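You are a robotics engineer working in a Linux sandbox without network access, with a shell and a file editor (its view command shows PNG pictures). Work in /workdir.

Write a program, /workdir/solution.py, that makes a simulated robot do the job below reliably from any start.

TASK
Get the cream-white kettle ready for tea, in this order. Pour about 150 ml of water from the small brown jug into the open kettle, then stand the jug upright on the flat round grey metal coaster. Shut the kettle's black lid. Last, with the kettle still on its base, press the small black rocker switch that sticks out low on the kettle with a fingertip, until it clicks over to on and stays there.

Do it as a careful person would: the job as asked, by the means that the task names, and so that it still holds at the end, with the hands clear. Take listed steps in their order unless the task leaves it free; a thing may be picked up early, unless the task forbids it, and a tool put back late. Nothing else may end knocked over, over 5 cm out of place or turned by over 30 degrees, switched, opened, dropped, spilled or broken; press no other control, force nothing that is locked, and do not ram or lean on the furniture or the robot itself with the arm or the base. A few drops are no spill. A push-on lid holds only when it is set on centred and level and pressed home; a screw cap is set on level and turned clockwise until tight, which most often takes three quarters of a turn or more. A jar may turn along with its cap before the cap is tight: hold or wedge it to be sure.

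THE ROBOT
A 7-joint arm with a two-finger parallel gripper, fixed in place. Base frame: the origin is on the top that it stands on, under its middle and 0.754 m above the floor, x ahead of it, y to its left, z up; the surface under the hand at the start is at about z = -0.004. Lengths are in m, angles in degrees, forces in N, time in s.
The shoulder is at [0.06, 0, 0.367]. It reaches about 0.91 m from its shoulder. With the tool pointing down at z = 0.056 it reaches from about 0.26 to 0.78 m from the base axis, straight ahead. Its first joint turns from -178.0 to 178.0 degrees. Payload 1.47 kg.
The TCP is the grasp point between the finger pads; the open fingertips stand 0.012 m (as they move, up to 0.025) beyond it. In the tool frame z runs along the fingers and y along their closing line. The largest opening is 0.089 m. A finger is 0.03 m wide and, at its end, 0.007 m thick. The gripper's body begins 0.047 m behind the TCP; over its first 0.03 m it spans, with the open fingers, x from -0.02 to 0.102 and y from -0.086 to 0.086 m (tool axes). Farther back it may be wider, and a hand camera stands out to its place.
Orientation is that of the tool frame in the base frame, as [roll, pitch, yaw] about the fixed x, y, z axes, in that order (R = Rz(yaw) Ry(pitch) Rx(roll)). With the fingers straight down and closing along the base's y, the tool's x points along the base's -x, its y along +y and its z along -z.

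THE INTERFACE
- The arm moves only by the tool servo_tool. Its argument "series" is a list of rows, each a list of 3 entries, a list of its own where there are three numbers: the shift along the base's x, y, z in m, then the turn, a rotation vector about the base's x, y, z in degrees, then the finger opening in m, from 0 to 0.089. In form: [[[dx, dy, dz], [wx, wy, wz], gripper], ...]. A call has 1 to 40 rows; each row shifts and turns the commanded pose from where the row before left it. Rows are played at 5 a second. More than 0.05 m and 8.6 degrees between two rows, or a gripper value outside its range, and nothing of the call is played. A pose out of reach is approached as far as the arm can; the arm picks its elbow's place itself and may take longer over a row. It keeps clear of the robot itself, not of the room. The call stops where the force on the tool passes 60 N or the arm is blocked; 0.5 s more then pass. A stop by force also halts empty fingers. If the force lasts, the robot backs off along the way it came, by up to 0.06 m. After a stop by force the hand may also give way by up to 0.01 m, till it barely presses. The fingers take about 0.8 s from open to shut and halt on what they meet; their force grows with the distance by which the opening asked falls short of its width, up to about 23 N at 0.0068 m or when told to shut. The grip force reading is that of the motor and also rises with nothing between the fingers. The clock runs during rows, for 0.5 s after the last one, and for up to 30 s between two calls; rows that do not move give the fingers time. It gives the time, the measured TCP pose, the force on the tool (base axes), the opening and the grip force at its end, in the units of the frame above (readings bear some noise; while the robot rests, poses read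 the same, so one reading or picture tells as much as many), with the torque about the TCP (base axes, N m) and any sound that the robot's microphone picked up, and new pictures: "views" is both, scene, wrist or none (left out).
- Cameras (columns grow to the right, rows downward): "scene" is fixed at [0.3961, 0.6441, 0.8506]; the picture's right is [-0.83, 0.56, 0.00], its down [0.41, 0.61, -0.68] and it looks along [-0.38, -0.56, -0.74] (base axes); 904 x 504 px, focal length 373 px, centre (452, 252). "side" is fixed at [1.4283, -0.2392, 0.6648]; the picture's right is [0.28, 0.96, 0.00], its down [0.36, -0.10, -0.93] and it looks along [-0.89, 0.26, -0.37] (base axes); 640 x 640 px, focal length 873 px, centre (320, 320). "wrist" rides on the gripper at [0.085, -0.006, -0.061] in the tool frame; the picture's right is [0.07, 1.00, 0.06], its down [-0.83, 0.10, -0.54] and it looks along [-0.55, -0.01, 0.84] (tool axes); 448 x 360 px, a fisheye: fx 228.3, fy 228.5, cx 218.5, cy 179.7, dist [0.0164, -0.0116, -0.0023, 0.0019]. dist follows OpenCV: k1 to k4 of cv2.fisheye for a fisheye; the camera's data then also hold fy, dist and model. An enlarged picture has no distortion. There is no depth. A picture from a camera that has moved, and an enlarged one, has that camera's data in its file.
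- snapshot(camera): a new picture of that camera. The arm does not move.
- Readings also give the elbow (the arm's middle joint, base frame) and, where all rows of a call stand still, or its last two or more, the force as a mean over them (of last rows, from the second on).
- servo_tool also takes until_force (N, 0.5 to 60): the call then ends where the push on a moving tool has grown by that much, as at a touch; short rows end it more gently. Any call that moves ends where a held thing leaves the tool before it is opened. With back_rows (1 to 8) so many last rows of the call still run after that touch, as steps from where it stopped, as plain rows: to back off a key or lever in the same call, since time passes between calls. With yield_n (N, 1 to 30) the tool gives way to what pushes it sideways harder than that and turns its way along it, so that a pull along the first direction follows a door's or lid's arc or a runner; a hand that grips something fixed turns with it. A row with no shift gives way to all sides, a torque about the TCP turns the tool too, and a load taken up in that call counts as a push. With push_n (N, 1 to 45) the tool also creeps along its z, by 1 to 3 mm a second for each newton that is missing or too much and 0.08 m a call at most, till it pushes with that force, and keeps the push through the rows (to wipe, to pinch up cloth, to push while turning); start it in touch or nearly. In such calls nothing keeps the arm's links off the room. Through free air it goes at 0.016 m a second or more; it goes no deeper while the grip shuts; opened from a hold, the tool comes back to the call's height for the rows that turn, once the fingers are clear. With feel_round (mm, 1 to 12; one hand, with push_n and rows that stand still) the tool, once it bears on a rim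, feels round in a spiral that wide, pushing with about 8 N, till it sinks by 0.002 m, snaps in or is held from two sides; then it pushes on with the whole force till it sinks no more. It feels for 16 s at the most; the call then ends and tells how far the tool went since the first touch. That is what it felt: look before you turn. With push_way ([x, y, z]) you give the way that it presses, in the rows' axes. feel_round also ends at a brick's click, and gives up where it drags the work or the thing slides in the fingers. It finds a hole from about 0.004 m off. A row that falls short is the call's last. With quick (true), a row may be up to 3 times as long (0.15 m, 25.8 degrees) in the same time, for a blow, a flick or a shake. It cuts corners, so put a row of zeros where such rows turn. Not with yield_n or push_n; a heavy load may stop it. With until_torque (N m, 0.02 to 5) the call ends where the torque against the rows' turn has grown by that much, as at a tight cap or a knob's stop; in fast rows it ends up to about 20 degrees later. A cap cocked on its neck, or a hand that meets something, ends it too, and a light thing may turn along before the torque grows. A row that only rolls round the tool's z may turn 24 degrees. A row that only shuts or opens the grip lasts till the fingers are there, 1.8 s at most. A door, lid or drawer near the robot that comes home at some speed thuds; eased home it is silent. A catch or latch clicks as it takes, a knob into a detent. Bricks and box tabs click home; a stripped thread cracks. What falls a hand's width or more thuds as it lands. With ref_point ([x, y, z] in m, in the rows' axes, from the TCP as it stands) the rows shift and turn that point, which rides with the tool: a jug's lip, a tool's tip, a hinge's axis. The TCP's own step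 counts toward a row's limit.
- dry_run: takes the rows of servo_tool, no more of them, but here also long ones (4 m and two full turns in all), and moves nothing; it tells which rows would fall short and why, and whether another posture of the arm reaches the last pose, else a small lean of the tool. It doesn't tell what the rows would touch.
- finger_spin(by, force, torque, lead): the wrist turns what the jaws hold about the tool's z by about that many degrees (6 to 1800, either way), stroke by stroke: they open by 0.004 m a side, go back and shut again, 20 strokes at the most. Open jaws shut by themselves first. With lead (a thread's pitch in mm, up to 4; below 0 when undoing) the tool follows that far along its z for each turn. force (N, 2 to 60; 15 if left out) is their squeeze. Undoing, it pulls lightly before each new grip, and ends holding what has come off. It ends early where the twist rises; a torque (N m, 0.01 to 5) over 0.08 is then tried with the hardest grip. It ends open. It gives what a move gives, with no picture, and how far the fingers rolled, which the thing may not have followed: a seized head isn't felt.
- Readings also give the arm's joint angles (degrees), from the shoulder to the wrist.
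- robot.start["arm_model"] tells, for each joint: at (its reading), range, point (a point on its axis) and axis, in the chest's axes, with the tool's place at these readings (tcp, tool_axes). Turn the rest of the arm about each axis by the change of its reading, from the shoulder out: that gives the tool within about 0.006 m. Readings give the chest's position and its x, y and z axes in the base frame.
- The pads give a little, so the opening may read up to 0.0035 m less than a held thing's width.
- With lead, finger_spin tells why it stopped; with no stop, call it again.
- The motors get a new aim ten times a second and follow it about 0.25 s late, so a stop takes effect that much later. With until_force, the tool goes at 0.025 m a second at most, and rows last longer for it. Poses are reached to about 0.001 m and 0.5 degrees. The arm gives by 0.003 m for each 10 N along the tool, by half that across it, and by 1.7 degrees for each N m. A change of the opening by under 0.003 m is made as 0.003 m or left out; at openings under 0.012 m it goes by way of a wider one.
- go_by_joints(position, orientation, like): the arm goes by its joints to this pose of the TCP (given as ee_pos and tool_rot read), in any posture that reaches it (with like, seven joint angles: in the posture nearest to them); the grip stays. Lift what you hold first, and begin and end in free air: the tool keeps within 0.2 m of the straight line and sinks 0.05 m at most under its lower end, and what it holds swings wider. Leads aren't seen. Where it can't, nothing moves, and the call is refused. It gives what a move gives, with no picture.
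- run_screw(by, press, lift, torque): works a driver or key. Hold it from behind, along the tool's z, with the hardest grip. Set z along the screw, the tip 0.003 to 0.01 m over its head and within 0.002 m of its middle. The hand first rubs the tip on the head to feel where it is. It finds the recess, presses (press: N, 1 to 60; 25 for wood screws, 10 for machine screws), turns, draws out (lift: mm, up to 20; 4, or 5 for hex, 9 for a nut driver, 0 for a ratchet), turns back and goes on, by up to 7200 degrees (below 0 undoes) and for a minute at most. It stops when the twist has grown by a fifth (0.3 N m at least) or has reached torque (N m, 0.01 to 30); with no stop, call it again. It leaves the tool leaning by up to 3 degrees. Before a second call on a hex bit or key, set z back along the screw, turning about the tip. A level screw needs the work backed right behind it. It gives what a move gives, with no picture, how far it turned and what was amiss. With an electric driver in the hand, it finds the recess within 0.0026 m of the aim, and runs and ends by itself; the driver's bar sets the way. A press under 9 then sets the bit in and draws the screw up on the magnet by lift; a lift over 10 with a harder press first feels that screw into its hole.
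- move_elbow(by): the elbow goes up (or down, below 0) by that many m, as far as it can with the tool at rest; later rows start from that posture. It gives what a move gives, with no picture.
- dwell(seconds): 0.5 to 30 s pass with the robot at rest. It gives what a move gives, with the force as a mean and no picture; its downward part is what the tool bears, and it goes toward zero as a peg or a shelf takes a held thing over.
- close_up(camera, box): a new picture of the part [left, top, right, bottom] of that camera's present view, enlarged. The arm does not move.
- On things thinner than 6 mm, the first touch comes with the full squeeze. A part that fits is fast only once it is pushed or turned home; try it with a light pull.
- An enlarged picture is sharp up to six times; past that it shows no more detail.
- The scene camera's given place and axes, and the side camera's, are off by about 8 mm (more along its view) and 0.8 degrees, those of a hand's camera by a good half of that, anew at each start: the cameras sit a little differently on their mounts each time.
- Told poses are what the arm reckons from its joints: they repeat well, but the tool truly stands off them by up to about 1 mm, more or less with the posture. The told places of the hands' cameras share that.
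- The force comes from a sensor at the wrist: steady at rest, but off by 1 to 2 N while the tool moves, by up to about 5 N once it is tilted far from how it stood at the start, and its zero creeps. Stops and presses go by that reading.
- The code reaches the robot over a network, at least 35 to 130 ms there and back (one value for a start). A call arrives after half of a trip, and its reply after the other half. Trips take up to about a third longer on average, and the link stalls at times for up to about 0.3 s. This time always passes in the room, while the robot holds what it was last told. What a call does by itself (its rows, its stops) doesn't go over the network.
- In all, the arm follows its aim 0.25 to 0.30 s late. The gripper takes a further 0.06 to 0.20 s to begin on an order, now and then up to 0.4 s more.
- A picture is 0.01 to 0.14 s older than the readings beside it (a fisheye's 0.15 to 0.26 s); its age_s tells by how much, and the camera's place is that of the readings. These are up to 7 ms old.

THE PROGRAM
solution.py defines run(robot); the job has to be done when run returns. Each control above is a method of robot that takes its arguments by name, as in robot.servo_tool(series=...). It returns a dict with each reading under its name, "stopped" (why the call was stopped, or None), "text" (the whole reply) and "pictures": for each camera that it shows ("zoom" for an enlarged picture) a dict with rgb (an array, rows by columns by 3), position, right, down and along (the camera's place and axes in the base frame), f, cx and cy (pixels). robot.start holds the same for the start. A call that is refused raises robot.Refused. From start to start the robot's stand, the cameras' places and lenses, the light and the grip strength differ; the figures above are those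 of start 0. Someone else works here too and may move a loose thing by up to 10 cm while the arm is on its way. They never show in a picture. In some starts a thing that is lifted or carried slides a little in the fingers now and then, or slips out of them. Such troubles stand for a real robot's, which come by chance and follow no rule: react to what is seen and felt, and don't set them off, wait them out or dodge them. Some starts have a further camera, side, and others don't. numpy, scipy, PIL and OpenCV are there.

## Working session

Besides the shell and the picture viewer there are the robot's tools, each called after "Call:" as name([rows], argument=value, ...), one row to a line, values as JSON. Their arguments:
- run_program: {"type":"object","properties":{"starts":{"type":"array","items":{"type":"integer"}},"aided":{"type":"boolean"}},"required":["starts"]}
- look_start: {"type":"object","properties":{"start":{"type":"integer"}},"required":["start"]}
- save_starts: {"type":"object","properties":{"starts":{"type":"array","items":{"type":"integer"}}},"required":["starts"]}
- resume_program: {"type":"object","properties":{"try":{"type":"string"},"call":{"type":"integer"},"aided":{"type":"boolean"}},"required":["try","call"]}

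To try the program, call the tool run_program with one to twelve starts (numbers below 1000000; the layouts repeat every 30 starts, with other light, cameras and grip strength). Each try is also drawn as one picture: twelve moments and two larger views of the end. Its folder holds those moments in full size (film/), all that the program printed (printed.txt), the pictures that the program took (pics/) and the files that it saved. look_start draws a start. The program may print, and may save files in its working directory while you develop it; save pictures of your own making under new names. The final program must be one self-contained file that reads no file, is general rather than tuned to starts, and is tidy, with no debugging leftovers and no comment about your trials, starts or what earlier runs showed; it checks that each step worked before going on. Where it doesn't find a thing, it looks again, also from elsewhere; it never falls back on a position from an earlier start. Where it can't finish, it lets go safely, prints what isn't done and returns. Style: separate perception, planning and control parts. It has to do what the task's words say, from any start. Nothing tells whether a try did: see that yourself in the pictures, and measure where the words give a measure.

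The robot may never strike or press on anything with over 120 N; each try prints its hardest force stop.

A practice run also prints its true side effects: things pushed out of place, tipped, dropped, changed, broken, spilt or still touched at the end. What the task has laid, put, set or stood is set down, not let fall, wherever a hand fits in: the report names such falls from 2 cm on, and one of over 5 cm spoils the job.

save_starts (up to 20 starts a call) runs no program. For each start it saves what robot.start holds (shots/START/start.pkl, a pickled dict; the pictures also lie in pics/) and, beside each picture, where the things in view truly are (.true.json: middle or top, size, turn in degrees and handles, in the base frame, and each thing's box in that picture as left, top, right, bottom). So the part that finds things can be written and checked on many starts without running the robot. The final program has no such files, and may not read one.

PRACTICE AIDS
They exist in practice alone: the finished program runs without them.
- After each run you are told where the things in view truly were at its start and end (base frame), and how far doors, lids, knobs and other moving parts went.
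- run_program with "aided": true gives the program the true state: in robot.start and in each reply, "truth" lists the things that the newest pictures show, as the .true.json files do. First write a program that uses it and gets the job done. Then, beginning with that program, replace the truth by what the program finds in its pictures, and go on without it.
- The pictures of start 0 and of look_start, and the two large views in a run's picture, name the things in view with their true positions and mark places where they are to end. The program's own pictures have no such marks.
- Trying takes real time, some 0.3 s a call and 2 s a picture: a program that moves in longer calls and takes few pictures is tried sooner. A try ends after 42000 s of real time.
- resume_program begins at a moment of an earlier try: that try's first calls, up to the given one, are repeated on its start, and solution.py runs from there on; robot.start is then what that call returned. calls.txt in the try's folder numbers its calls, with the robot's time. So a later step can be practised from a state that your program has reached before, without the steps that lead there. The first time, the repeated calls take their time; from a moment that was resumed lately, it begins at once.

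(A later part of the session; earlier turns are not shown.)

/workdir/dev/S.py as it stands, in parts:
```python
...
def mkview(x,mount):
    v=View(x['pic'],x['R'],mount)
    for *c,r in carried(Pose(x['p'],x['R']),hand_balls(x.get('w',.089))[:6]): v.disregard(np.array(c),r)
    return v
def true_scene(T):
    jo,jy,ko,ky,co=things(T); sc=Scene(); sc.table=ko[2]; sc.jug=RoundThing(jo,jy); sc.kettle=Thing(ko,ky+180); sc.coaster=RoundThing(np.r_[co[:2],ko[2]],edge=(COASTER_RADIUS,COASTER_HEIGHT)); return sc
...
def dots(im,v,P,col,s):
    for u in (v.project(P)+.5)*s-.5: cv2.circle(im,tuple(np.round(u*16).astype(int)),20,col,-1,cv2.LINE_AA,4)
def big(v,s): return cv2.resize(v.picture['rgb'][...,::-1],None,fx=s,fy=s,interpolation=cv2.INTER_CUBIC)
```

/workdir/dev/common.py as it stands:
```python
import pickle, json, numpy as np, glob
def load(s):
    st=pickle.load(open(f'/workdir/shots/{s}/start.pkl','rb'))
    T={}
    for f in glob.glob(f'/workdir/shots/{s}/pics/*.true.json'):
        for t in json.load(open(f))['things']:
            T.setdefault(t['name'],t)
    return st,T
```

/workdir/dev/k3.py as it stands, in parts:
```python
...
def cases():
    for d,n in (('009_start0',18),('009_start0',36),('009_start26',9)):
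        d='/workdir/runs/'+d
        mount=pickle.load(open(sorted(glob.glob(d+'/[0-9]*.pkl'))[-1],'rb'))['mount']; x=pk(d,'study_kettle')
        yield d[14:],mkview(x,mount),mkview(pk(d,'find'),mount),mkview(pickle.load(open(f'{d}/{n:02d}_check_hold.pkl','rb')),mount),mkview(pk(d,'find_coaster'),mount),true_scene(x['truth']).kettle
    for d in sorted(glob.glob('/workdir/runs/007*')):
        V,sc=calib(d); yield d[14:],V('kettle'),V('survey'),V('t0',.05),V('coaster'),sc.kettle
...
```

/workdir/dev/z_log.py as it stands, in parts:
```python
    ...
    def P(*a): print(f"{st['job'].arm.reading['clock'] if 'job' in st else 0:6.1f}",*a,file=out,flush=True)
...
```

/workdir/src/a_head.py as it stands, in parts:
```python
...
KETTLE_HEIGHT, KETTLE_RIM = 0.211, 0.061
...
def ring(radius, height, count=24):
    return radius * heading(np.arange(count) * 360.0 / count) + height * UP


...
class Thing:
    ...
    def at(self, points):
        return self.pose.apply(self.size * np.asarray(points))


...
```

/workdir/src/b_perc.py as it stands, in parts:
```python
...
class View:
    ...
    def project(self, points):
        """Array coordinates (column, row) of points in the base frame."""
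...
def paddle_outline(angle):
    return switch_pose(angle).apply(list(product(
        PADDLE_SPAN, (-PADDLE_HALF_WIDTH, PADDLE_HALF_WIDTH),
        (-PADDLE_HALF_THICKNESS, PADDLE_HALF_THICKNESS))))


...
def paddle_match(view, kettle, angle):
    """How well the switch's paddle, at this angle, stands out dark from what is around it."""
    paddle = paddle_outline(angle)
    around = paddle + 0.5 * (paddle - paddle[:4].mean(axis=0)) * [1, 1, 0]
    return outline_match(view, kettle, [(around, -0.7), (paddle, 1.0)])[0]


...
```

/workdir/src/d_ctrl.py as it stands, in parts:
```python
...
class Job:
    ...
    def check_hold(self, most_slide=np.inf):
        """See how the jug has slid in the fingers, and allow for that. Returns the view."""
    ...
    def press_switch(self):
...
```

```bash
cd /workdir && grep -vE "sight_|travel" runs/011_start3/dev.txt | cut -c1-200 | sed -n 1,125p
```

```text
   0.0    servo 1  [0.2682, -0.301, 0.4693] [-58 -21   2 114   1  87 124] [0.0, 0.1, 0.0] 0.0887   [3s]
   1.1    go_by 0  [0.2325, -0.3495, 0.4657] [-62 -30  -1 127   0  67   1] [-0.2, 0.3, -0.2] 0.0887   [4s]
   4.3    servo 1  [0.2327, -0.3494, 0.4659] [-62 -30  -1 127   0  67   1] [-0.3, 0.3, -0.3] 0.0887   [1s]
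   5.2    go_by 0  [0.1914, -0.3861, 0.4657] [-78 -23   0 121  12  71 -46] [-0.4, 0.7, -0.3] 0.0887   [3s]
   6.9    servo 3  [0.1923, -0.3854, 0.4669] [-77 -23   0 121  12  71 -46] [-0.2, 0.7, -0.2] 0.0887   [2s]
   9.3   pic 0 find
   9.3 find_kettles  [0.97, 1.0, 1.03, 1.31] (0.2)
   9.3    servo 10  [0.085, -0.3755, 0.4177] [-91 -20   4 122   1  77  -1] [-0.3, 0.1, -0.1] 0.0887   [3s]
  13.4   pic 1 study_kettle
  13.4 kettle_likeness 0.7823 [] (0.0)
  13.4 kettle_likeness 0.7823 [] (0.0)
  13.4 study_kettle True kettle [ 4.6 -1. ] -1.5 table 2.0 size 0.000 z 0.0 mount [0. 0. 0.] [0. 0. 0.] (0.1)
  13.4    servo 11  [0.1601, -0.6145, 0.3675] [-86  32   8  67  -4  82   2] [-0.2, 0.1, -0.1] 0.0887   [4s]
  17.9   pic 2 find_coaster
  17.9    servo 14  [0.2714, -0.4311, 0.1873] [-79  14  16 125  -6  42   4] [-0.3, -0.1, -0.4] 0.0887   [5s]
  22.6   pic 3 study_jug
  22.6    servo 14  [0.1771, -0.4961, 0.1842] [-111   27   29  111   11   54 -117] [0.2, 0.6, 0.3] 0.0887   [5s]
  27.5   pic 4 study_jug
  27.5    servo 5  [0.2551, -0.4573, 0.2057] [-92  16  26 120 -10  46 -85] [-0.3, -0.1, -0.1] 0.0887   [3s]
  30.6   pic 5 study_jug
  30.6 study_jug True re jug [-0.5  1.5] -0.5 kettle [ 4.6 -1. ] -1.5 coaster [ 0.7 -0.4] table -0.7 size 0.995 z -2.7 mount [-0.7  2.6 -1.5] [-0.4  0.2 -0.1] (0.2)
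  30.6 survey None re jug [-0.5  1.5] -0.5 kettle [ 4.6 -1. ] -1.5 coaster [ 0.7 -0.4] table -0.7 size 0.995 z -2.7 mount [-0.7  2.6 -1.5] [-0.4  0.2 -0.1] (1.0)
  30.6 water_level 0.0563 [] (0.0)
  30.6 water_level 0.0562 [] (0.0)
  30.6 water_level 0.0592 [] (0.0)
  30.6 water_in_jug 286.1943 [] (0.1)
  30.6 tilt_that_leaves 70.3377 [] (0.0)
  30.6    servo 2  [0.2554, -0.4572, 0.2056] [-92  16  26 120 -10  46 -85] [-0.2, 0.0, -0.1] 0.0396   [2s]
  32.3    servo 7  [0.2753, -0.4089, 0.1574] [-88  19  25 125  -8  43 -56] [0.0, -0.1, 0.3] 0.0396   [3s]
  35.8   pic 6 pick_up_jug
  35.8    servo 3  [0.2753, -0.4093, 0.1372] [-87  21  24 125  -9  40 -55] [0.0, 0.3, 0.2] 0.0396   [2s]
  37.2    servo 12 5 [0.2751, -0.41, 0.0772] [-84  30  20 125 -14  33 -53] [0.1, 0.2, 0.0] 0.0396   [4s]
  40.2    servo 2  [0.2749, -0.41, 0.0771] [-84  30  20 124 -14  33 -53] [0.4, -0.8, 0.3] 0.0101   [24s]
  42.9   pic 7 pick_up_jug
  42.9 fit_held_jug [ 0.  48.2 74.4] lean -7.1 [0.967, 0.198] (0.0)
  42.9    servo 6  [0.2749, -0.4093, 0.1068] [-85  26  22 125 -11  37 -55] [0.0, 0.2, -9.3] 0.0101   [4s]
  45.0    dwell [0.1, 0.2, -9.1] [0.29, -0.04, 0.0]
  46.1   pic 8 check_hold
  46.1 fit_held_jug [ 0.  48.2 73.8] lean -7.1 [0.967, 0.205] (0.0)
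  46.1 pick_up_jug None re jug [-0.6  0.4] 0.0 kettle [ 4.6 -1. ] -1.5 coaster [ 0.9 -0. ] table -0.7 size 0.989 z -2.7 mount [-1.   2.6  0.3] [-0.4  0.3 -0.3] (0.4)
  46.1    servo 16  [0.1641, -0.3226, 0.3143] [-98 -25  20 141  15  66 -34] [-0.1, 0.9, -9.2] 0.0101   [91s]
  50.2    dwell [-0.2, 0.5, -9.2] [0.1, -0.32, 0.0]
  51.2   pic 9 check_hold
  51.2 fit_held_jug [ 0.  48.3 74.1] lean -7.2 [0.883, 0.286] (0.0)
  51.2 kettle_likeness 0.0345 [] (0.0)
  51.2    servo 16  [0.2744, -0.4095, 0.1067] [-87  26  24 125 -13  36 -53] [-0.7, 0.9, -9.1] 0.0101   [130s]
  55.4    servo 40 3.5 [0.2751, -0.4092, 0.0878] [-86  28  22 125 -15  34 -52] [-0.5, 0.2, -7.8] 0.0104  stopped in row 12: the force on the tool changed by as much as was ask [6s]
  58.4    servo 2  [0.2751, -0.4094, 0.0879] [-86  29  22 125 -14  34 -52] [0.0, 0.3, 0.3] 0.04   [3s]
  59.9    servo 6  [0.2749, -0.4097, 0.1676] [-89  17  26 125  -7  44 -57] [0.0, 0.2, 0.0] 0.04   [2s]
  61.7    servo 7  [0.2753, -0.4094, 0.2685] [-89   7  27 119   0  60 -62] [0.1, 0.3, -0.1] 0.04   [3s]
  63.7 free_hand None [] (0.1)
  63.7    servo 16  [0.2285, -0.353, 0.4626] [-99 -34  25 126  18  69 -15] [-0.4, 0.3, -0.6] 0.04   [5s]
  68.7   pic 10 find
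  68.7 find_kettles  [0.73, 0.88, 0.94, 1.46] (0.2)
  68.7    servo 8  [0.0778, -0.3787, 0.4154] [-112  -21   21  122    7   78   -7] [-0.2, 0.4, 0.1] 0.04   [3s]
  72.4   pic 11 study_kettle
  72.4 kettle_likeness 0.8190 [] (0.0)
  72.4 kettle_likeness 0.8190 [] (0.0)
  72.4 study_kettle True re jug [-0.9 -0.1] -2.0 kettle [0.2 1.2] -0.9 coaster [ 0.9 -0. ] table -0.7 size 0.989 z -2.7 mount [-1.   2.6  0.3] [-0.4  0.3 -0.3] (0.1)
  72.4    servo 15  [0.1586, -0.6287, 0.2362] [-99  40  25  79 -17  65  10] [-0.3, -0.2, 0.1] 0.04   [5s]
  77.4   pic 12 find_coaster
  77.4 coaster_shows True [1.0, 0.0, 0.129] (0.0)
  77.4    servo 10  [0.2673, -0.4301, 0.1948] [-101   15   38  125  -14   43   10] [-0.2, -0.3, 0.2] 0.04   [3s]
  81.4   pic 13 study_jug
  81.4    servo 14  [0.1746, -0.495, 0.1854] [-134   37   55  111  -10   54 -102] [0.4, 0.9, 0.3] 0.04   [4s]
  86.2   pic 14 study_jug
  86.2    servo 5  [0.2567, -0.4559, 0.2053] [-115   22   51  120  -23   48  -76] [0.0, 0.2, 0.1] 0.04   [2s]
  89.3   pic 15 study_jug
  89.3 study_jug True re jug [-0.2  0.8] -0.5 kettle [0.2 1.2] -0.9 coaster [ 0.8 -0.2] table -0.6 size 0.990 z -2.6 mount [-0.9  2.7  0.2] [-0.4  0.3 -0.3] (0.2)
  89.3 survey None re jug [-0.2  0.8] -0.5 kettle [0.2 1.2] -0.9 coaster [ 0.8 -0.2] table -0.6 size 0.990 z -2.6 mount [-0.9  2.7  0.2] [-0.4  0.3 -0.3] (0.7)
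  89.3 water_level 0.0563 [] (0.0)
  89.3 water_level 0.0560 [] (0.0)
  89.3 water_level 0.0585 [] (0.0)
  89.3 water_in_jug 280.4746 [] (0.1)
  89.3 tilt_that_leaves 70.1133 [] (0.0)
  89.3    servo 7  [0.275, -0.4085, 0.1577] [-108   24   46  124  -21   46  -49] [-0.1, 0.8, 0.0] 0.04   [3s]
  93.1   pic 16 pick_up_jug
  93.1    servo 3  [0.274, -0.4079, 0.1367] [-106   26   43  125  -24   43  -47] [0.1, 0.4, 0.1] 0.04   [2s]
  94.5    servo 12 5 [0.2745, -0.4099, 0.0791] [-101   35   37  124  -32   37  -42] [-0.2, 0.2, 0.2] 0.04   [4s]
  97.5    servo 2  [0.2743, -0.4098, 0.079] [-101   35   37  124  -32   37  -42] [-0.9, 0.2, 0.1] 0.0101   [4s]
 100.2   pic 17 pick_up_jug
 100.2 fit_held_jug [-0.  46.9 76.8] lean -6.1 [0.983, 0.215] (0.0)
 100.2    servo 6  [0.2741, -0.4094, 0.1086] [-104   31   41  124  -28   40  -45] [-0.1, 0.3, -9.4] 0.0101   [4s]
 102.2    dwell [-0.1, 0.1, -9.4] [0.32, -0.06, 0.0]
 103.3   pic 18 check_hold
 103.3 fit_held_jug [-0.  47.  76.6] lean -6.2 [0.983, 0.228] (0.0)
 103.3 pick_up_jug None re jug [-1.2  0.8] 0.0 kettle [0.2 1.2] -0.9 coaster [ 0.8 -0.1] table -0.6 size 0.990 z -2.6 mount [-0.9  2.6  0.3] [-0.4  0.3 -0.3] (0.5)
 103.3    servo 16  [0.2751, -0.4098, 0.2367] [-114   14   53  121  -10   55  -56] [0.0, 0.3, -0.2] 0.0  stopped in row 6: the held thing left the tool; the commanded pose is  [97s]
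 105.1    servo 7  [0.275, -0.4101, 0.3368] [-116    3   54  112    0   70  -63] [-0.2, 0.2, 0.0] 0.0   [125s]
 107.1 free_hand None [] (0.1)
 107.1    servo 14  [0.2295, -0.3513, 0.4633] [-123  -43   39  126   34   76  -28] [-0.5, 0.5, -0.6] 0.0   [75s]
 111.7   pic 19 find
 111.7 find_kettles  [0.69, 0.71, 1.1, 1.33] (0.3)
 111.7    servo 8  [0.0771, -0.3795, 0.4157] [-140  -28   42  121   18   81  -17] [-0.6, 0.3, 0.1] 0.0   [17s]
 115.5   pic 20 study_kettle
 115.5 kettle_likeness 0.8113 [] (0.0)
 115.5 kettle_likeness 0.8113 [] (0.0)
 115.5 study_kettle True re jug [  23.2 -133.2] -45.0 kettle [-0.4  0.6] -1.5 coaster [ 0.8 -0.1] table -0.6 size 0.990 z -2.6 mount [-0.9  2.6  0.3] [-0.4  0.3 -0.3] (0.1)
 115.5    servo 15  [0.157, -0.6283, 0.2359] [-114   48   49   78  -36   70   19] [-0.4, 0.1, 0.2] 0.0   [21s]
 120.5   pic 21 find_coaster
 120.5 coaster_shows True [1.0, 0.0, 0.136] (0.0)
 120.5    servo 8  [0.1419, -0.5288, 0.4598] [-130   22   63   79  -19   90   12] [-0.4, 0.1, -0.1] 0.0   [17s]
 122.9    go_by 0  [0.3667, -0.3662, 0.4638] [-50 -13   0 113   0  64   0] [-0.5, 0.6, -0.6] 0.0   [16s]
 125.3    servo 3  [0.3668, -0.3662, 0.4637] [-51 -13   0 113   0  64   0] [-0.4, 0.4, -0.5] 0.0   [7s]
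 127.7   pic 22 find
 127.7    servo 13  [0.2597, -0.3198, 0.1945] [-51  -5  -7 147   0  38   1] [-0.1, 0.5, 0.2] 0.0   [18s]
 132.3   pic 23 study_jug
 132.3 study_jug False re jug [ 17.4 -22.3] 164.0 kettle [-0.4  0.6] -1.5 coaster [ 0.8 -0.1] table -0.6 size 1.007 z -2.6 mount [-0.9  2.7  0.3] [-0.4  0.3 -0.3] (0.1)
 132.3    servo 10  [0.3658, -0.4905, 0.4598] [-55  23  -5  65   2  92  -1] [-0.3, -0.3, -0.3] 0.0   [15s]
 135.2 REFUSED go_by_joints it found no way there; nothing moved
 135.2    servo 1  [0.3659, -0.4902, 0.4599] [-55  23  -5  66   2  92  -1] [-0.1, 0.1, -0.1] 0.0   [4s]
 136.1    go_by 0  [0.1778, -0.245, 0.4632] [-102  -52   14  136   26   89  -68] [-0.1, 0.7, -0.3] 0.0   [13s]
 138.4    servo 3  [0.1775, -0.2462, 0.4635] [-102  -52   14  136   26   89  -68] [-0.1, 0.5, -0.2] 0.0   [7s]
 140.8   pic 24 find
 140.8    servo 14  [0.2393, -0.3048, 0.1954] [-126  -22   68  149   30   43  -23] [-0.3, 0.2, -0.5] 0.0   [18s]
 145.6   pic 25 study_jug
 145.6 study_jug False re jug [-2.9 -7.1] 164.0 kettle [-0.4  0.6] -1.5 coaster [ 0.8 -0.1] table -0.6 size 0.975 z -2.6 mount [-0.9  2.6  0.2] [-0.4  0.3 -0.3] (0.1)
 145.6    servo 14  [0.1019, -0.3413, 0.4638] [-125  -46   27  132   26   76  -24] [-0.3, 0.5, -0.7] 0.0   [15s]
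 150.4   pic 26 find
 150.4    servo 9  [0.2395, -0.5081, 0.463] [-133   -2   62  100    2   65   -1] [-0.6, 0.6, -0.6] 0.0   [10s]
 154.2   pic 27 find
 154.2    servo 15  [0.2407, -0.3214, 0.1948] [-131  -19   72  147   27   42  -20] [-0.2, 0.0, 0.1] 0.0   [18s]
 159.4   pic 28 study_jug
 159.4 study_jug False re jug [ -1.6 -24.2] 164.0 kettle [-0.4  0.6] -1.5 coaster [ 0.8 -0. ] table -0.7 size 0.950 z -2.7 mount [-0.8  2.7  0.2] [-0.5  0.3 -0.3] (0.1)
 159.4    servo 19  [0.3342, 0.0005, 0.464] [-76 -75  29 135  44 104 -50] [0.2, 0.7, 0.2] 0.0   [19s]
```

```bash
cd /workdir && ls runs/011_start3/ runs/011_start3/film | head -80; for d in runs/009_start0 runs/010_start0 runs/010_start30 runs/010_start12; do echo == $d; grep -B8 -A1 "left the tool" $d/dev.txt 2>/dev/null| cut -c1-190; done; cat dev/x_grasp.py
```

```text
runs/011_start3/:
00_find.pkl
01_study_kettle.pkl
02_find_coaster.pkl
03_study_jug.pkl
04_study_jug.pkl
05_study_jug.pkl
06_pick_up_jug.pkl
07_pick_up_jug.pkl
08_check_hold.pkl
09_check_hold.pkl
10_find.pkl
11_study_kettle.pkl
12_find_coaster.pkl
13_study_jug.pkl
14_study_jug.pkl
15_study_jug.pkl
16_pick_up_jug.pkl
17_pick_up_jug.pkl
18_check_hold.pkl
19_find.pkl
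20_study_kettle.pkl
21_find_coaster.pkl
22_find.pkl
23_study_jug.pkl
24_find.pkl
25_study_jug.pkl
26_find.pkl
27_find.pkl
28_study_jug.pkl
29_find.pkl
30_find.pkl
31_study_jug.pkl
32_find.pkl
33_find.pkl
34_find.pkl
35_find.pkl
36_find.pkl
37_study_kettle.pkl
38_find_coaster.pkl
39_study_jug.pkl
40_find.pkl
41_study_jug.pkl
42_find.pkl
43_study_jug.pkl
44_find.pkl
45_find.pkl
46_find.pkl
47_study_jug.pkl
48_find.pkl
49_find.pkl
50_find.pkl
calls.txt
dev.txt
film
film.png
pics
printed.txt
solution.py
start.pk

runs/011_start3/film:
00_0s.png
01_18s.png
02_40s.png
03_58s.png
04_76s.png
05_92s.png
06_119s.png
07_145s.png
08_174s.png
09_207s.png
10_260s.png
11_293s.png
== runs/009_start0
  32.9    servo 12 5 [0.4955, 0.2005, 0.0749] [ 14  29  10 126 -12  26 -52] [-0.3, 0.3, -0.2] 0.07   [5s]
  35.9    servo 2  [0.4952, 0.2003, 0.0747] [ 14  29  10 126 -12  26 -52] [0.8, 0.0, 0.0] 0.0493   [5s]
  38.9   pic 7 pick_up_jug
  38.9 fit_held_jug [ 0.  59.2 80. ] lean -0.6 [1.0, 0.187] (0.0)
  38.9    servo 5  [0.4954, 0.2013, 0.0941] [ 13  26  11 126 -10  29 -53] [-0.4, 0.5, -7.6] 0.0514   [15s]
  42.4   pic 8 check_hold
  42.4 fit_held_jug [ 0.  49.  94.6] lean 6.6 [0.95, 0.22] (0.0)
  42.4 pick_up_jug None re jug [3.2 0.6] -1.0 kettle [2.8 7.8] 0.6 coaster [0.9 0.6] table -1.3 size 0.990 z -5.3 mount [-0.1  7.8 -2.1] [-0.5 -0.1 -0.7] (0.1)
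  42.4    servo 40  [0.4954, 0.2001, 0.1677] [ 10  16  14 126  -6  38 -56] [0.1, 0.5, -0.3] 0.0  stopped in row 6: the held thing left the tool; the commanded pose is  [18s]
  44.1 travel TROUBLE the arm stopped in row 6: the held thing left the tool; the commanded pose is now the measured one
  44.1    servo 7  [0.4954, 0.2, 0.2677] [  9   6  16 121  -2  54 -59] [-0.1, 0.6, -0.2] 0.0   [32s]
== runs/010_start0
  48.1 B81 0 -1 back [-0.9 -0.1  0.9] 1 0.0493 22.9 [0.0, 0.6, -7.6]
  62.5 B88 0 -1 shut [-1.   0.1 -0.2] 0 0.0497 23.5 [-0.6, -0.5, 0.3]
  65.3 B88 0 -1 lift [-0.2 -0.2  0.3] 1 0.0497 23.0 [0.1, 0.5, -7.6]
  69.1 B88 0 -1 tilt [-0.8 -1.1  0.1] 24 0.0497 22.4 [-0.5, 0.6, -8.1]
  72.6 B88 0 -1 back [-0.4 -0.7  1. ] 0 0.0497 23.1 [0.0, 0.7, -7.0]
  88.8 P81 60 -1 shut [-1.8  1.4 -1.8] 4 0.0101 22.5 [-1.4, -1.6, 0.6]
  91.7 P81 60 -1 lift [-1.5  0.7 -1.8] 6 0.0101 23.3 [-0.2, 0.5, -7.4]
  95.6 P81 60 -1 tilt [-15.2 -31.3  80.5] 0 0.0 17.7 [-1.0, 0.4, -1.4]
  96.1 P81 TROUBLE the arm stopped in row 1: the held thing left the tool; the commanded pose is now the measured one
 115.3 P86 60 1 shut [ 1.4  0.4 -0.3] 1 0.0105 23.2 [-2.4, -0.8, 1.4]
== runs/010_start30
== runs/010_start12

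import pickle as _pk, time as _time
DBG=[]
def run(robot):
    global GRIP_HEIGHT
    job=Job(robot); arm=job.arm; sc=job.scene; T={}; out=open('dev.txt','w'); n=[0]
    np.set_printoptions(precision=1,suppress=True,linewidth=220)
    def P(*a): print(f"{arm.reading['clock']:6.1f}",*a,file=out,flush=True)
    def tr(r):
        for t in r.get('truth') or []: T[t['name']]=t
    tr(robot.start)
    def snap(tag):
        arm._take(robot.dwell(seconds=0.5)); r=robot.snapshot(camera='wrist'); tr(r)
        _pk.dump(dict(pic=r['pictures']['wrist'],truth=dict(T),p=arm.pose.p,R=arm.pose.R,w=arm.width,mount=sc.mount.copy(),size=size),open(f'{n[0]:02d}_{tag}.pkl','wb')); n[0]+=1
        t=T['stoneware jug']; return arm.pose.inverse().apply(t['centre'])*1e3,t['tilt']
    job.survey(); size=sc.jug.size
    summary=[]
    for kind,h in [('B',.081),('B',.088),('P',.081),('P',.086)]*2:
        GRIP_HEIGHT=h; snap('x'); t=T['stoneware jug']
        if t['tilt']>5: break
        foot=np.array(t['centre'])-.0185*heading(t['yaw']); foot[2]=t['foot_top_z'][0]
        jug=sc.jug=RoundThing(foot,t['yaw']); tag=f'{kind}{h*1e3:.0f}'
        gs=GRASPS[:2] if kind=='B' else GRASPS[2:]
        arm.grip(gs[0].opening)
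        try:
            g=job.travel(((g,picking(g,jug)[1]) for g in gs),touching='jug')
            hold,(ab,at,up)=picking(g,jug)
            arm.move([at],STEADY); a0,_=snap(tag+'_open'); arm.grip(0.0)
            def rep(s):
                a,tl=snap(tag+'_'+s); P(tag,g.angle,g.side,s,a-a0,tl,arm.width,arm.reading['finger_force'],arm.reading['contact_force']); return a-a0
            a1=rep('shut'); arm.move([up],GENTLE); rep('lift')
            hi=at.shifted(0.05*UP); ax=np.cross(UP,-heading(jug.yaw+g.angle))
            tl=Pose(hi.p+0.02*UP,turn(ax,25)@hi.R)
            arm.move([hi,tl] if Router(job.kinematics,arm.width).rehearse(arm.joints,[hi,tl],Room(sc,['jug'])) is not None else [hi],STEADY); rep('tilt')
            arm.move([hi,at.shifted(0.03*UP)],STEADY); a2=rep('back')
            summary.append(f'{tag}:{np.linalg.norm(a2-a1):.0f}')
            arm.feel([at.shifted(-0.01*UP)],GENTLE,force=3.5); arm.grip(g.opening); arm.rise(0.08)
        except Trouble as e:
            P(tag,'TROUBLE',e); summary.append(tag+':'+str(e)[-30:]); arm.grip(gs[0].opening); arm.rise(0.08)
    print(*summary)
```

```bash
cd /workdir && for s in 1 2 3 4 5 11 12 13 19 21 28 30; do echo "== $s $(grep dwell runs/011_start$s/dev.txt | sed 's/.*dwell \[[^,]*,[^,]*, \([^]]*\)\].*/\1/' | tr '\n' ' ')"; grep -E "fit_held_jug" runs/011_start$s/dev.txt | sed 's/fit_held_jug \[ *[-0-9.]* *[-0-9.]* *\([-0-9.]*\) *\] lean \([-0-9.]*\) \[\([0-9.]*\).*/z\1 l\2 s\3|/' | tr -s ' \n' ' '; echo; done
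```

```text
== 1 -3.6 -3.5 -3.5 -3.6 -5.0 -2.6 -2.2 -2.5 -2.3 
 38.4 z74. l-6.7 s1.0| 41.3 z74.4 l-6.6 s1.0| 48.5 z73.1 l-7.6 s0.933| 107.2 z75.4 l-6.2 s1.0| 110.3 z75.4 l-6.3 s1.0| 117.5 z75. l-6.5 s0.95| 120.9 z74.9 l-6.7 s1.0| 130.0 z75.2 l-6.3 s0.95| 137.2 z75.1 l-6.3 s1.0| 174.8 z74.2 l-6.8 s1.0| 177.7 z74.2 l-7.0 s1.0| 181.7 z72.8 l-7.6 s1.0| 
== 2 -6.8 -6.5 -6.5 -5.3 -5.2 -5.2 -5.3 
 39.5 z75.8 l-6.0 s1.0| 42.4 z75.9 l-6.1 s1.0| 50.4 z75.6 l-6.1 s0.95| 53.6 z75.9 l-6.1 s0.917| 62.9 z75.8 l-6.0 s0.933| 70.8 z75.4 l-6.1 s0.983| 103.3 z75.5 l-6.3 s1.0| 106.2 z75.4 l-6.2 s1.0| 110.2 z75.6 l-6.2 s1.0| 
== 3 -9.1 -9.2 -9.4 
 42.9 z74.4 l-7.1 s0.967| 46.1 z73.8 l-7.1 s0.967| 51.2 z74.1 l-7.2 s0.883| 100.2 z76.8 l-6.1 s0.983| 103.3 z76.6 l-6.2 s0.983| 
== 4 -6.2 -6.3 -5.0 -4.7 -5.2 -5.2 -5.3 
 43.1 z74.8 l-5.6 s0.95| 46.4 z74.9 l-5.2 s0.95| 54.3 z75. l-5.6 s0.817| 57.7 z74.8 l-5.7 s0.783| 67.2 z75.1 l-5.6 s0.783| 74.9 z75. l-5.3 s0.95| 109.2 z75.2 l-5.4 s0.95| 112.4 z74.7 l-5.8 s1.0| 118.7 z74.9 l-5.8 s0.967| 
== 5 -5.2 -5.5 -5.7 -4.2 -4.0 -4.1 -4.2 
 38.0 z75. l-6.5 s1.0| 40.9 z75. l-6.4 s1.0| 48.0 z73.7 l-6.9 s1.0| 51.1 z73.3 l-7.2 s0.967| 60.1 z73.2 l-7.2 s0.917| 67.2 z73.5 l-7.2 s0.983| 96.7 z74.9 l-6.3 s0.95| 99.7 z75.3 l-6.3 s0.95| 106.0 z74.2 l-6.9 s0.967| 
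== 11 -5.7 -5.7 -5.5 -4.3 -4.4 -4.5 -4.4 -4.4 -4.1 -4.1 -4.3 -4.1 
 41.2 z74.6 l-6.3 s1.0| 44.2 z74.4 l-6.1 s1.0| 51.8 z74.7 l-6.4 s0.983| 55.2 z75. l-6.4 s0.983| 64.5 z74.4 l-6.4 s0.917| 71.9 z74.6 l-6.2 s0.95| 117.7 z74.6 l-6.2 s1.0| 120.6 z74.5 l-6.4 s1.0| 129.2 z74.6 l-6.1 s0.967| 132.4 z74.3 l-6.3 s0.967| 141.9 z74.5 l-6.2 s0.9| 149.9 z74.8 l-6.0 s1.0| 182.5 z75.5 l-6.0 s0.95| 185.5 z75.6 l-5.7 s0.95| 189.3 z75.5 l-5.8 s0.933| 
== 12 -7.2 -6.9 -7.2 -5.8 -5.7 -5.6 -5.6 
 43.9 z76.5 l-5.5 s1.0| 47.1 z76.7 l-4.8 s1.0| 55.2 z86.9 l-0.8 s0.983| 58.6 z86.6 l-1.1 s0.967| 68.1 z86.6 l-1.1 s1.0| 76.2 z87. l-1.1 s1.0| 109.3 z74.8 l-5.9 s0.983| 112.4 z75.1 l-5.5 s0.983| 118.9 z75.4 l-5.5 s0.983| 
== 13 -6.3 -6.3 -6.6 -5.1 -4.9 -4.9 -5.0 
 40.3 z74.9 l-6.7 s1.0| 43.4 z73.8 l-7.1 s1.0| 50.9 z71.2 l-8.0 s0.983| 54.4 z71.2 l-8.4 s0.967| 63.7 z70.9 l-8.2 s0.9| 71.2 z70.9 l-8.2 s1.0| 103.3 z75.4 l-6.2 s0.983| 106.4 z75. l-6.4 s1.0| 110.3 z75.3 l-6.3 s1.0| 
== 19 -5.1 -4.8 -5.3 -3.5 -3.6 -3.6 -3.5 
 51.2 z74.5 l-6.2 s0.983| 54.3 z74.8 l-6.2 s1.0| 62.0 z74.6 l-6.1 s0.917| 65.5 z74.2 l-6.4 s0.85| 74.9 z74.2 l-6.1 s0.9| 82.7 z74. l-6.2 s0.983| 118.9 z74.7 l-6.5 s1.0| 122.1 z74.7 l-6.8 s0.95| 126.2 z75.1 l-6.7 s0.983| 
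== 21 -5.1 -5.1 -5.4 -5.2 -5.2 -3.9 -3.9 -3.7 -3.5 
 41.8 z74.9 l-6.3 s1.0| 44.8 z74.6 l-6.4 s1.0| 52.1 z74.7 l-6.6 s0.883| 112.2 z75. l-6.2 s1.0| 115.2 z75.2 l-6.4 s1.0| 122.5 z74.7 l-6.4 s0.867| 125.9 z75. l-6.5 s0.833| 135.1 z74.9 l-6.3 s0.85| 142.4 z74.7 l-6.4 s1.0| 179.3 z75.6 l-6.0 s1.0| 182.4 z75.4 l-6.1 s1.0| 186.4 z75.9 l-6.1 s1.0| 
== 28 -10.9 -10.5 -10.7 -9.3 -9.4 -9.4 -9.4 
 39.0 z76. l-6.6 s0.983| 42.0 z75.9 l-6.4 s0.967| 49.2 z76. l-6.3 s0.933| 52.4 z76.2 l-6.0 s0.967| 61.7 z75.7 l-6.4 s0.95| 68.3 z75.5 l-6.4 s0.933| 99.0 z75.3 l-6.8 s0.933| 101.9 z76. l-6.2 s0.95| 105.5 z75.6 l-6.6 s0.933| 
== 30 -9.6 -9.5 -9.5 -8.4 -8.3 -8.5 -8.6 -8.2 -8.3 -8.3 -8.6 -8.6 
 41.4 z75.7 l-6.0 s1.0| 44.7 z75.2 l-5.9 s1.0| 52.5 z86. l-2.2 s1.0| 55.9 z85.9 l-2.3 s0.983| 65.6 z86.1 l-2.3 s0.967| 73.5 z85.9 l-2.0 s0.983| 106.5 z74.8 l-6.2 s1.0| 109.8 z74.3 l-6.2 s1.0| 117.6 z74.7 l-6.3 s1.0| 121.0 z74.1 l-6.2 s1.0| 130.6 z74.8 l-6.1 s1.0| 138.4 z74.6 l-6.4 s1.0| 173.2 z75.3 l-5.8 s1.0| 176.3 z75.8 l-5.9 s1.0| 183.1 z75.4 l-6.0 s1.0| 
```

```bash
cd /workdir/dev && cat > q1.py <<'E'
from S import *
import os
for d in sorted(glob.glob('../runs/0[01]*_start*')):
    fs=sorted(glob.glob(d+'/[0-9]*.pkl')); P={}
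    if os.path.exists(d+'/start.pk'):
        for t in pickle.load(open(d+'/start.pk','rb')).get('truth',[]): P[t['name']]=np.array(t['centre']) if 'centre' in t else None
    out=[]
    for f in fs[:8]:
        x=pickle.load(open(f,'rb'))
        for n in('stoneware jug','coaster','kettle'):
            if n in x.get('truth',{}):
                c=np.array(x['truth'][n]['centre'])
                if n in P and np.linalg.norm((c-P[n])[:2])>.006: out.append((os.path.basename(f),n,(c-P[n]).round(3).tolist()))
                P[n]=c
    if out: print(d,out)
ims=[]
for s in (1,2,3,4,5,11,12,13,19,21,28,30):
    f=sorted(glob.glob(f'../runs/011_start{s}/*check_hold.pkl'))[1]; x=pickle.load(open(f,'rb')); v=mkview(x,x['mount']); k=true_scene(x['truth']).kettle
    im=big(v,1); dots(im,v,k.at(ring(KETTLE_RIM,KETTLE_HEIGHT,24)),(0,255,0),1); cv2.putText(im,str(s),(5,20),0,.7,(0,0,255),2); ims.append(im)
cv2.imwrite('v.png',np.vstack([np.hstack(ims[i:i+4]) for i in(0,4,8)]))
E
python3 q1.py
```

```text
../runs/005_start2 [('04_after.pkl', 'stoneware jug', [0.003, -0.007, -0.025])]
../runs/006_start12 [('03_t0.pkl', 'stoneware jug', [-0.173, 0.003, 0.236]), ('04_t15.pkl', 'stoneware jug', [0.0, 0.012, 0.006]), ('05_t30.pkl', 'stoneware jug', [0.0, 0.007, 0.009])]
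../runs/010_start0 [('04_B81_tilt.pkl', 'stoneware jug', [-0.013, 0.002, 0.036]), ('05_B81_back.pkl', 'stoneware jug', [0.015, -0.001, -0.026])]
../runs/010_start10 [('04_B81_tilt.pkl', 'stoneware jug', [-0.015, -0.003, 0.035]), ('05_B81_back.pkl', 'stoneware jug', [0.015, 0.003, -0.025])]
../runs/010_start12 [('04_B81_tilt.pkl', 'stoneware jug', [-0.023, -0.006, 0.025]), ('05_B81_back.pkl', 'stoneware jug', [0.019, 0.004, -0.029])]
../runs/010_start14 [('04_B81_tilt.pkl', 'stoneware jug', [-0.014, -0.005, 0.038]), ('05_B81_back.pkl', 'stoneware jug', [0.014, 0.005, -0.028])]
../runs/010_start2 [('04_B81_tilt.pkl', 'stoneware jug', [-0.012, 0.005, 0.036]), ('05_B81_back.pkl', 'stoneware jug', [0.013, -0.005, -0.027])]
../runs/010_start30 [('04_B81_tilt.pkl', 'stoneware jug', [-0.013, 0.002, 0.036]), ('05_B81_back.pkl', 'stoneware jug', [0.015, -0.001, -0.025]), ('06_x.pkl', 'stoneware jug', [0.006, 0.0, -0.03])]
../runs/010_start5 [('04_B81_tilt.pkl', 'stoneware jug', [-0.014, 0.002, 0.035]), ('05_B81_back.pkl', 'stoneware jug', [0.015, -0.002, -0.027])]
../runs/010_start7 [('04_B81_tilt.pkl', 'stoneware jug', [-0.013, -0.002, 0.036]), ('05_B81_back.pkl', 'stoneware jug', [0.013, 0.002, -0.025])]
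```

View /workdir/dev/v.png

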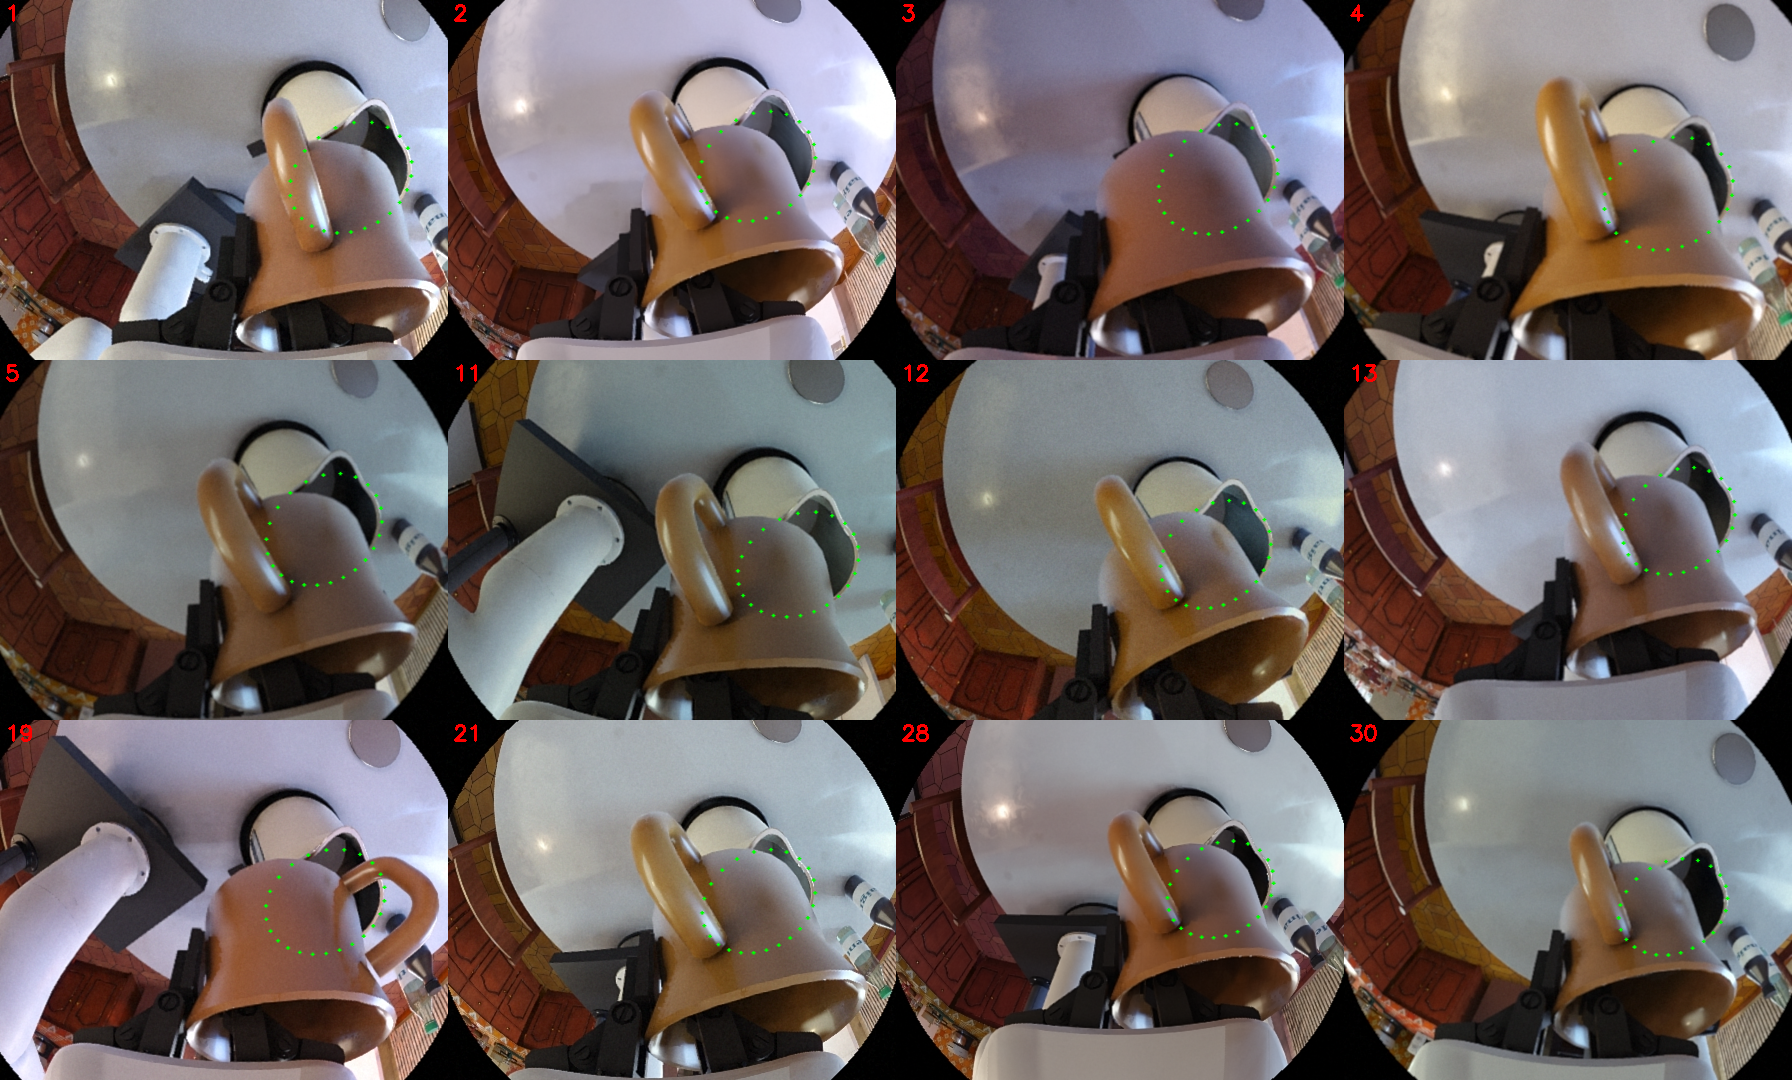

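```bash
cd /workdir/dev && cat > q2.py <<'E'
from S import *
ims=[]
for s,i in ((1,0),(2,0),(4,0),(5,0),(11,0),(11,2),(19,0),(19,4),(21,0),(28,0)):
  fs=sorted(glob.glob(f'../runs/011_start{s}/*press_switch.pkl'))
  for f,a in zip(fs[i:i+2],(0 if i==0 else 14,14)):
    x=pickle.load(open(f,'rb')); v=mkview(x,x['mount']); k=true_scene(x['truth']).kettle
    im=big(v,3); dots(im,v,k.at(paddle_outline(0)),(0,255,0),3); dots(im,v,k.at(paddle_outline(14)),(0,0,255),3)
    c=(v.project(k.at(paddle_outline(0))).mean(0)*3).astype(int); im=cv2.copyMakeBorder(im,200,200,200,200,0)[c[1]+50:c[1]+350,c[0]:c[0]+400].copy()
    im=(255*(im/255)**.6).astype(np.uint8)
    cv2.putText(im,f'{s} {a} {paddle_match(v,k,0):.0f} {paddle_match(v,k,14):.0f}',(5,20),0,.7,(0,0,255),2); ims.append(im)
cv2.imwrite('v.png',np.vstack([np.hstack(ims[i:i+4]) for i in range(0,20,4)]))
E
python3 q2.py; for s in 11 19 28; do echo == $s; awk '/shut_lid/{f=1} f' ../runs/011_start$s/dev.txt | awk '{print} /press_switch (TROUBLE|None)/{exit}' | cut -c1-170; done
```

```text
== 11
 227.8 shut_lid None re jug [-0.4  0.2] -0.5 kettle [ 0.1 -0.1] -4.1 coaster [-0.2  0.2] table 0.1 size 0.992 z -0.9 mount [ 3.7  4.8 -0.5] [-0.1  0.8  0.5] (0.3)
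 227.8    servo 8  [0.4204, -0.331, 0.4602] [ 63 -13 -96  92 -13  86 -10] [-0.5, 0.0, 0.2] 0.0   [4s]
 230.9    go_by 0  [0.123, -0.1778, 0.4597] [-140  -33   21  129   32  129  161] [-0.4, 0.3, 0.3] 0.0   [8s]
 235.7    servo 12  [0.1224, -0.1769, 0.1204] [-138   11   33  157   28   59  150] [-0.6, 0.3, 0.1] 0.0   [5s]
 238.8 travel [[-0.1  0.8  0.6] [ 0.8 -0.3  0.5] [ 0.5  0.5 -0.6]] [] (0.2)
 239.9   pic 32 press_switch
 239.9 kettle_likeness 0.8989 [] (0.0)
 239.9    servo 9 6 [0.1365, -0.1635, 0.0822] [-138   20   34  159   27   47  151] [-0.5, 0.0, 0.3] 0.0   [4s]
 242.5    servo 9 6 [0.1377, -0.1638, 0.0663] [-136   25   32  158   26   44  150] [-0.2, 0.5, 0.7] 0.0   [4s]
 244.9    servo 1  [0.1372, -0.1641, 0.0647] [-136   25   32  158   26   43  150] [-0.7, 0.3, 1.7] 0.0   [2s]
 245.7    servo 1  [0.1372, -0.1641, 0.0627] [-136   26   32  158   26   43  150] [-0.3, 0.3, 1.1] 0.0   [2s]
 246.6    servo 1  [0.1373, -0.1639, 0.0606] [-136   26   32  158   26   42  150] [-0.6, 0.3, 0.2] 0.0   [2s]
 247.4    servo 1  [0.1377, -0.1637, 0.0586] [-136   27   31  158   26   42  150] [-0.6, 0.2, 0.1] 0.0 click  [2s]
 248.2    servo 5  [0.1222, -0.1775, 0.121] [-140   11   35  157   28   59  151] [-0.4, 0.2, -0.1] 0.0   [3s]
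 250.9   pic 33 press_switch
 250.9 press_switch TROUBLE the switch didn't stay on
== 19
 172.9 shut_lid None re jug [-1.2  1. ] -2.0 kettle [0.5 0.7] -0.6 coaster [-0.2  0.2] table 0.0 size 0.994 z -5.0 mount [ 2.6  3.4 -0.7] [-0. -0. -0.] (0.3)
 172.9    servo 6  [0.3729, -0.2286, 0.4598] [ 38 -36 -52 111 -28  92 -59] [-0.8, 0.4, -0.6] 0.0   [6s]
 175.4    go_by 0  [0.1489, -0.1964, 0.4596] [-93 -23  -4 125  27 120  99] [-0.3, 0.2, -0.2] 0.0   [8s]
 179.3    servo 12  [0.1495, -0.1964, 0.1145] [-91  14  -1 149  32  64  71] [-0.2, 0.2, -0.2] 0.0   [8s]
 182.8 travel [[-0.9 -0.   0.5] [ 0.3  0.7  0.6] [-0.4  0.7 -0.6]] [] (0.1)
 183.9   pic 22 press_switch
 183.9 kettle_likeness 0.5158 [] (0.0)
 183.9    servo 9 6 [0.1591, -0.1799, 0.0762] [-90  21   0 151  37  56  66] [-0.6, 0.2, 0.0] 0.0   [6s]
 186.7    servo 9 6 [0.1594, -0.1787, 0.0604] [-90  25   0 149  38  54  65] [0.0, 0.6, 1.7] 0.0   [6s]
 189.1    servo 1  [0.1595, -0.179, 0.0593] [-90  26   0 149  38  54  65] [0.0, 0.8, 4.3] 0.0   [3s]
 190.0    servo 1  [0.1592, -0.1788, 0.0576] [-90  26   0 149  38  54  65] [-0.3, 1.2, 4.7] 0.0   [3s]
 190.9    servo 1  [0.1595, -0.1792, 0.0541] [-90  27   0 149  39  54  64] [-0.3, 0.4, -0.2] 0.0 click  [3s]
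 191.8    servo 5  [0.1488, -0.1958, 0.1152] [-89  14  -3 149  32  64  71] [-0.2, 0.1, 0.0] 0.0   [4s]
 194.6   pic 23 press_switch
 194.6 press_switch TROUBLE the switch didn't stay on
== 28
 150.5 shut_lid None re jug [0.6 2.6] 0.5 kettle [-0.1  0.6] -1.9 coaster [ 1.1 -0. ] table -0.7 size 0.990 z -7.7 mount [-1.3  2.6 -4.7] [-0.5 -0.  -0.7] (0.6)
 150.5    servo 8  [0.433, -0.3527, 0.4598] [-91  12  55  86 -10  87 -34] [0.0, -0.1, -0.1] 0.0   [5s]
 153.3    go_by 0  [0.2284, -0.091, 0.46] [  9 -50   2 138 -28 109 -84] [0.0, 0.1, -0.1] 0.0   [5s]
 156.0    servo 12  [0.2285, -0.0906, 0.1235] [  1 -13  -2 174 -49  45 -45] [-0.1, 0.2, -0.1] 0.0   [6s]
 159.1 travel [[-0.   1.  -0.2] [ 0.9 -0.1 -0.5] [-0.5 -0.2 -0.8]] [] (0.1)
 160.1   pic 22 press_switch
 160.1 kettle_likeness 0.3720 [] (0.0)
 160.1    servo 10 6 [0.2295, -0.1023, 0.076] [ -3   4  -5 170 -68  36 -30] [-0.1, 0.2, 0.0] 0.0   [5s]
 162.9    servo 8 6 [0.2308, -0.1015, 0.0607] [ -3  10  -5 167 -72  34 -26] [-0.1, 0.2, 0.5] 0.0   [4s]
 165.1    servo 1  [0.2308, -0.1013, 0.0591] [ -3  11  -5 167 -72  34 -25] [0.0, 0.2, 1.4] 0.0   [2s]
 165.9    servo 1  [0.2308, -0.1014, 0.0571] [ -3  11  -5 167 -73  34 -24] [0.0, 0.3, 0.7] 0.0   [2s]
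 166.7    servo 1  [0.2307, -0.1015, 0.0556] [ -3  12  -5 167 -73  33 -24] [0.0, 0.2, 0.3] 0.0   [2s]
 167.5    servo 1  [0.2307, -0.1013, 0.0537] [ -3  13  -6 166 -74  33 -23] [0.0, 0.2, -0.1] 0.0 click  [2s]
 168.2    servo 6  [0.228, -0.0908, 0.1233] [  1 -14  -2 175 -49  44 -45] [-0.1, 0.0, -0.1] 0.0   [3s]
 171.1   pic 23 press_switch
 171.1 press_switch TROUBLE the switch didn't stay on
```

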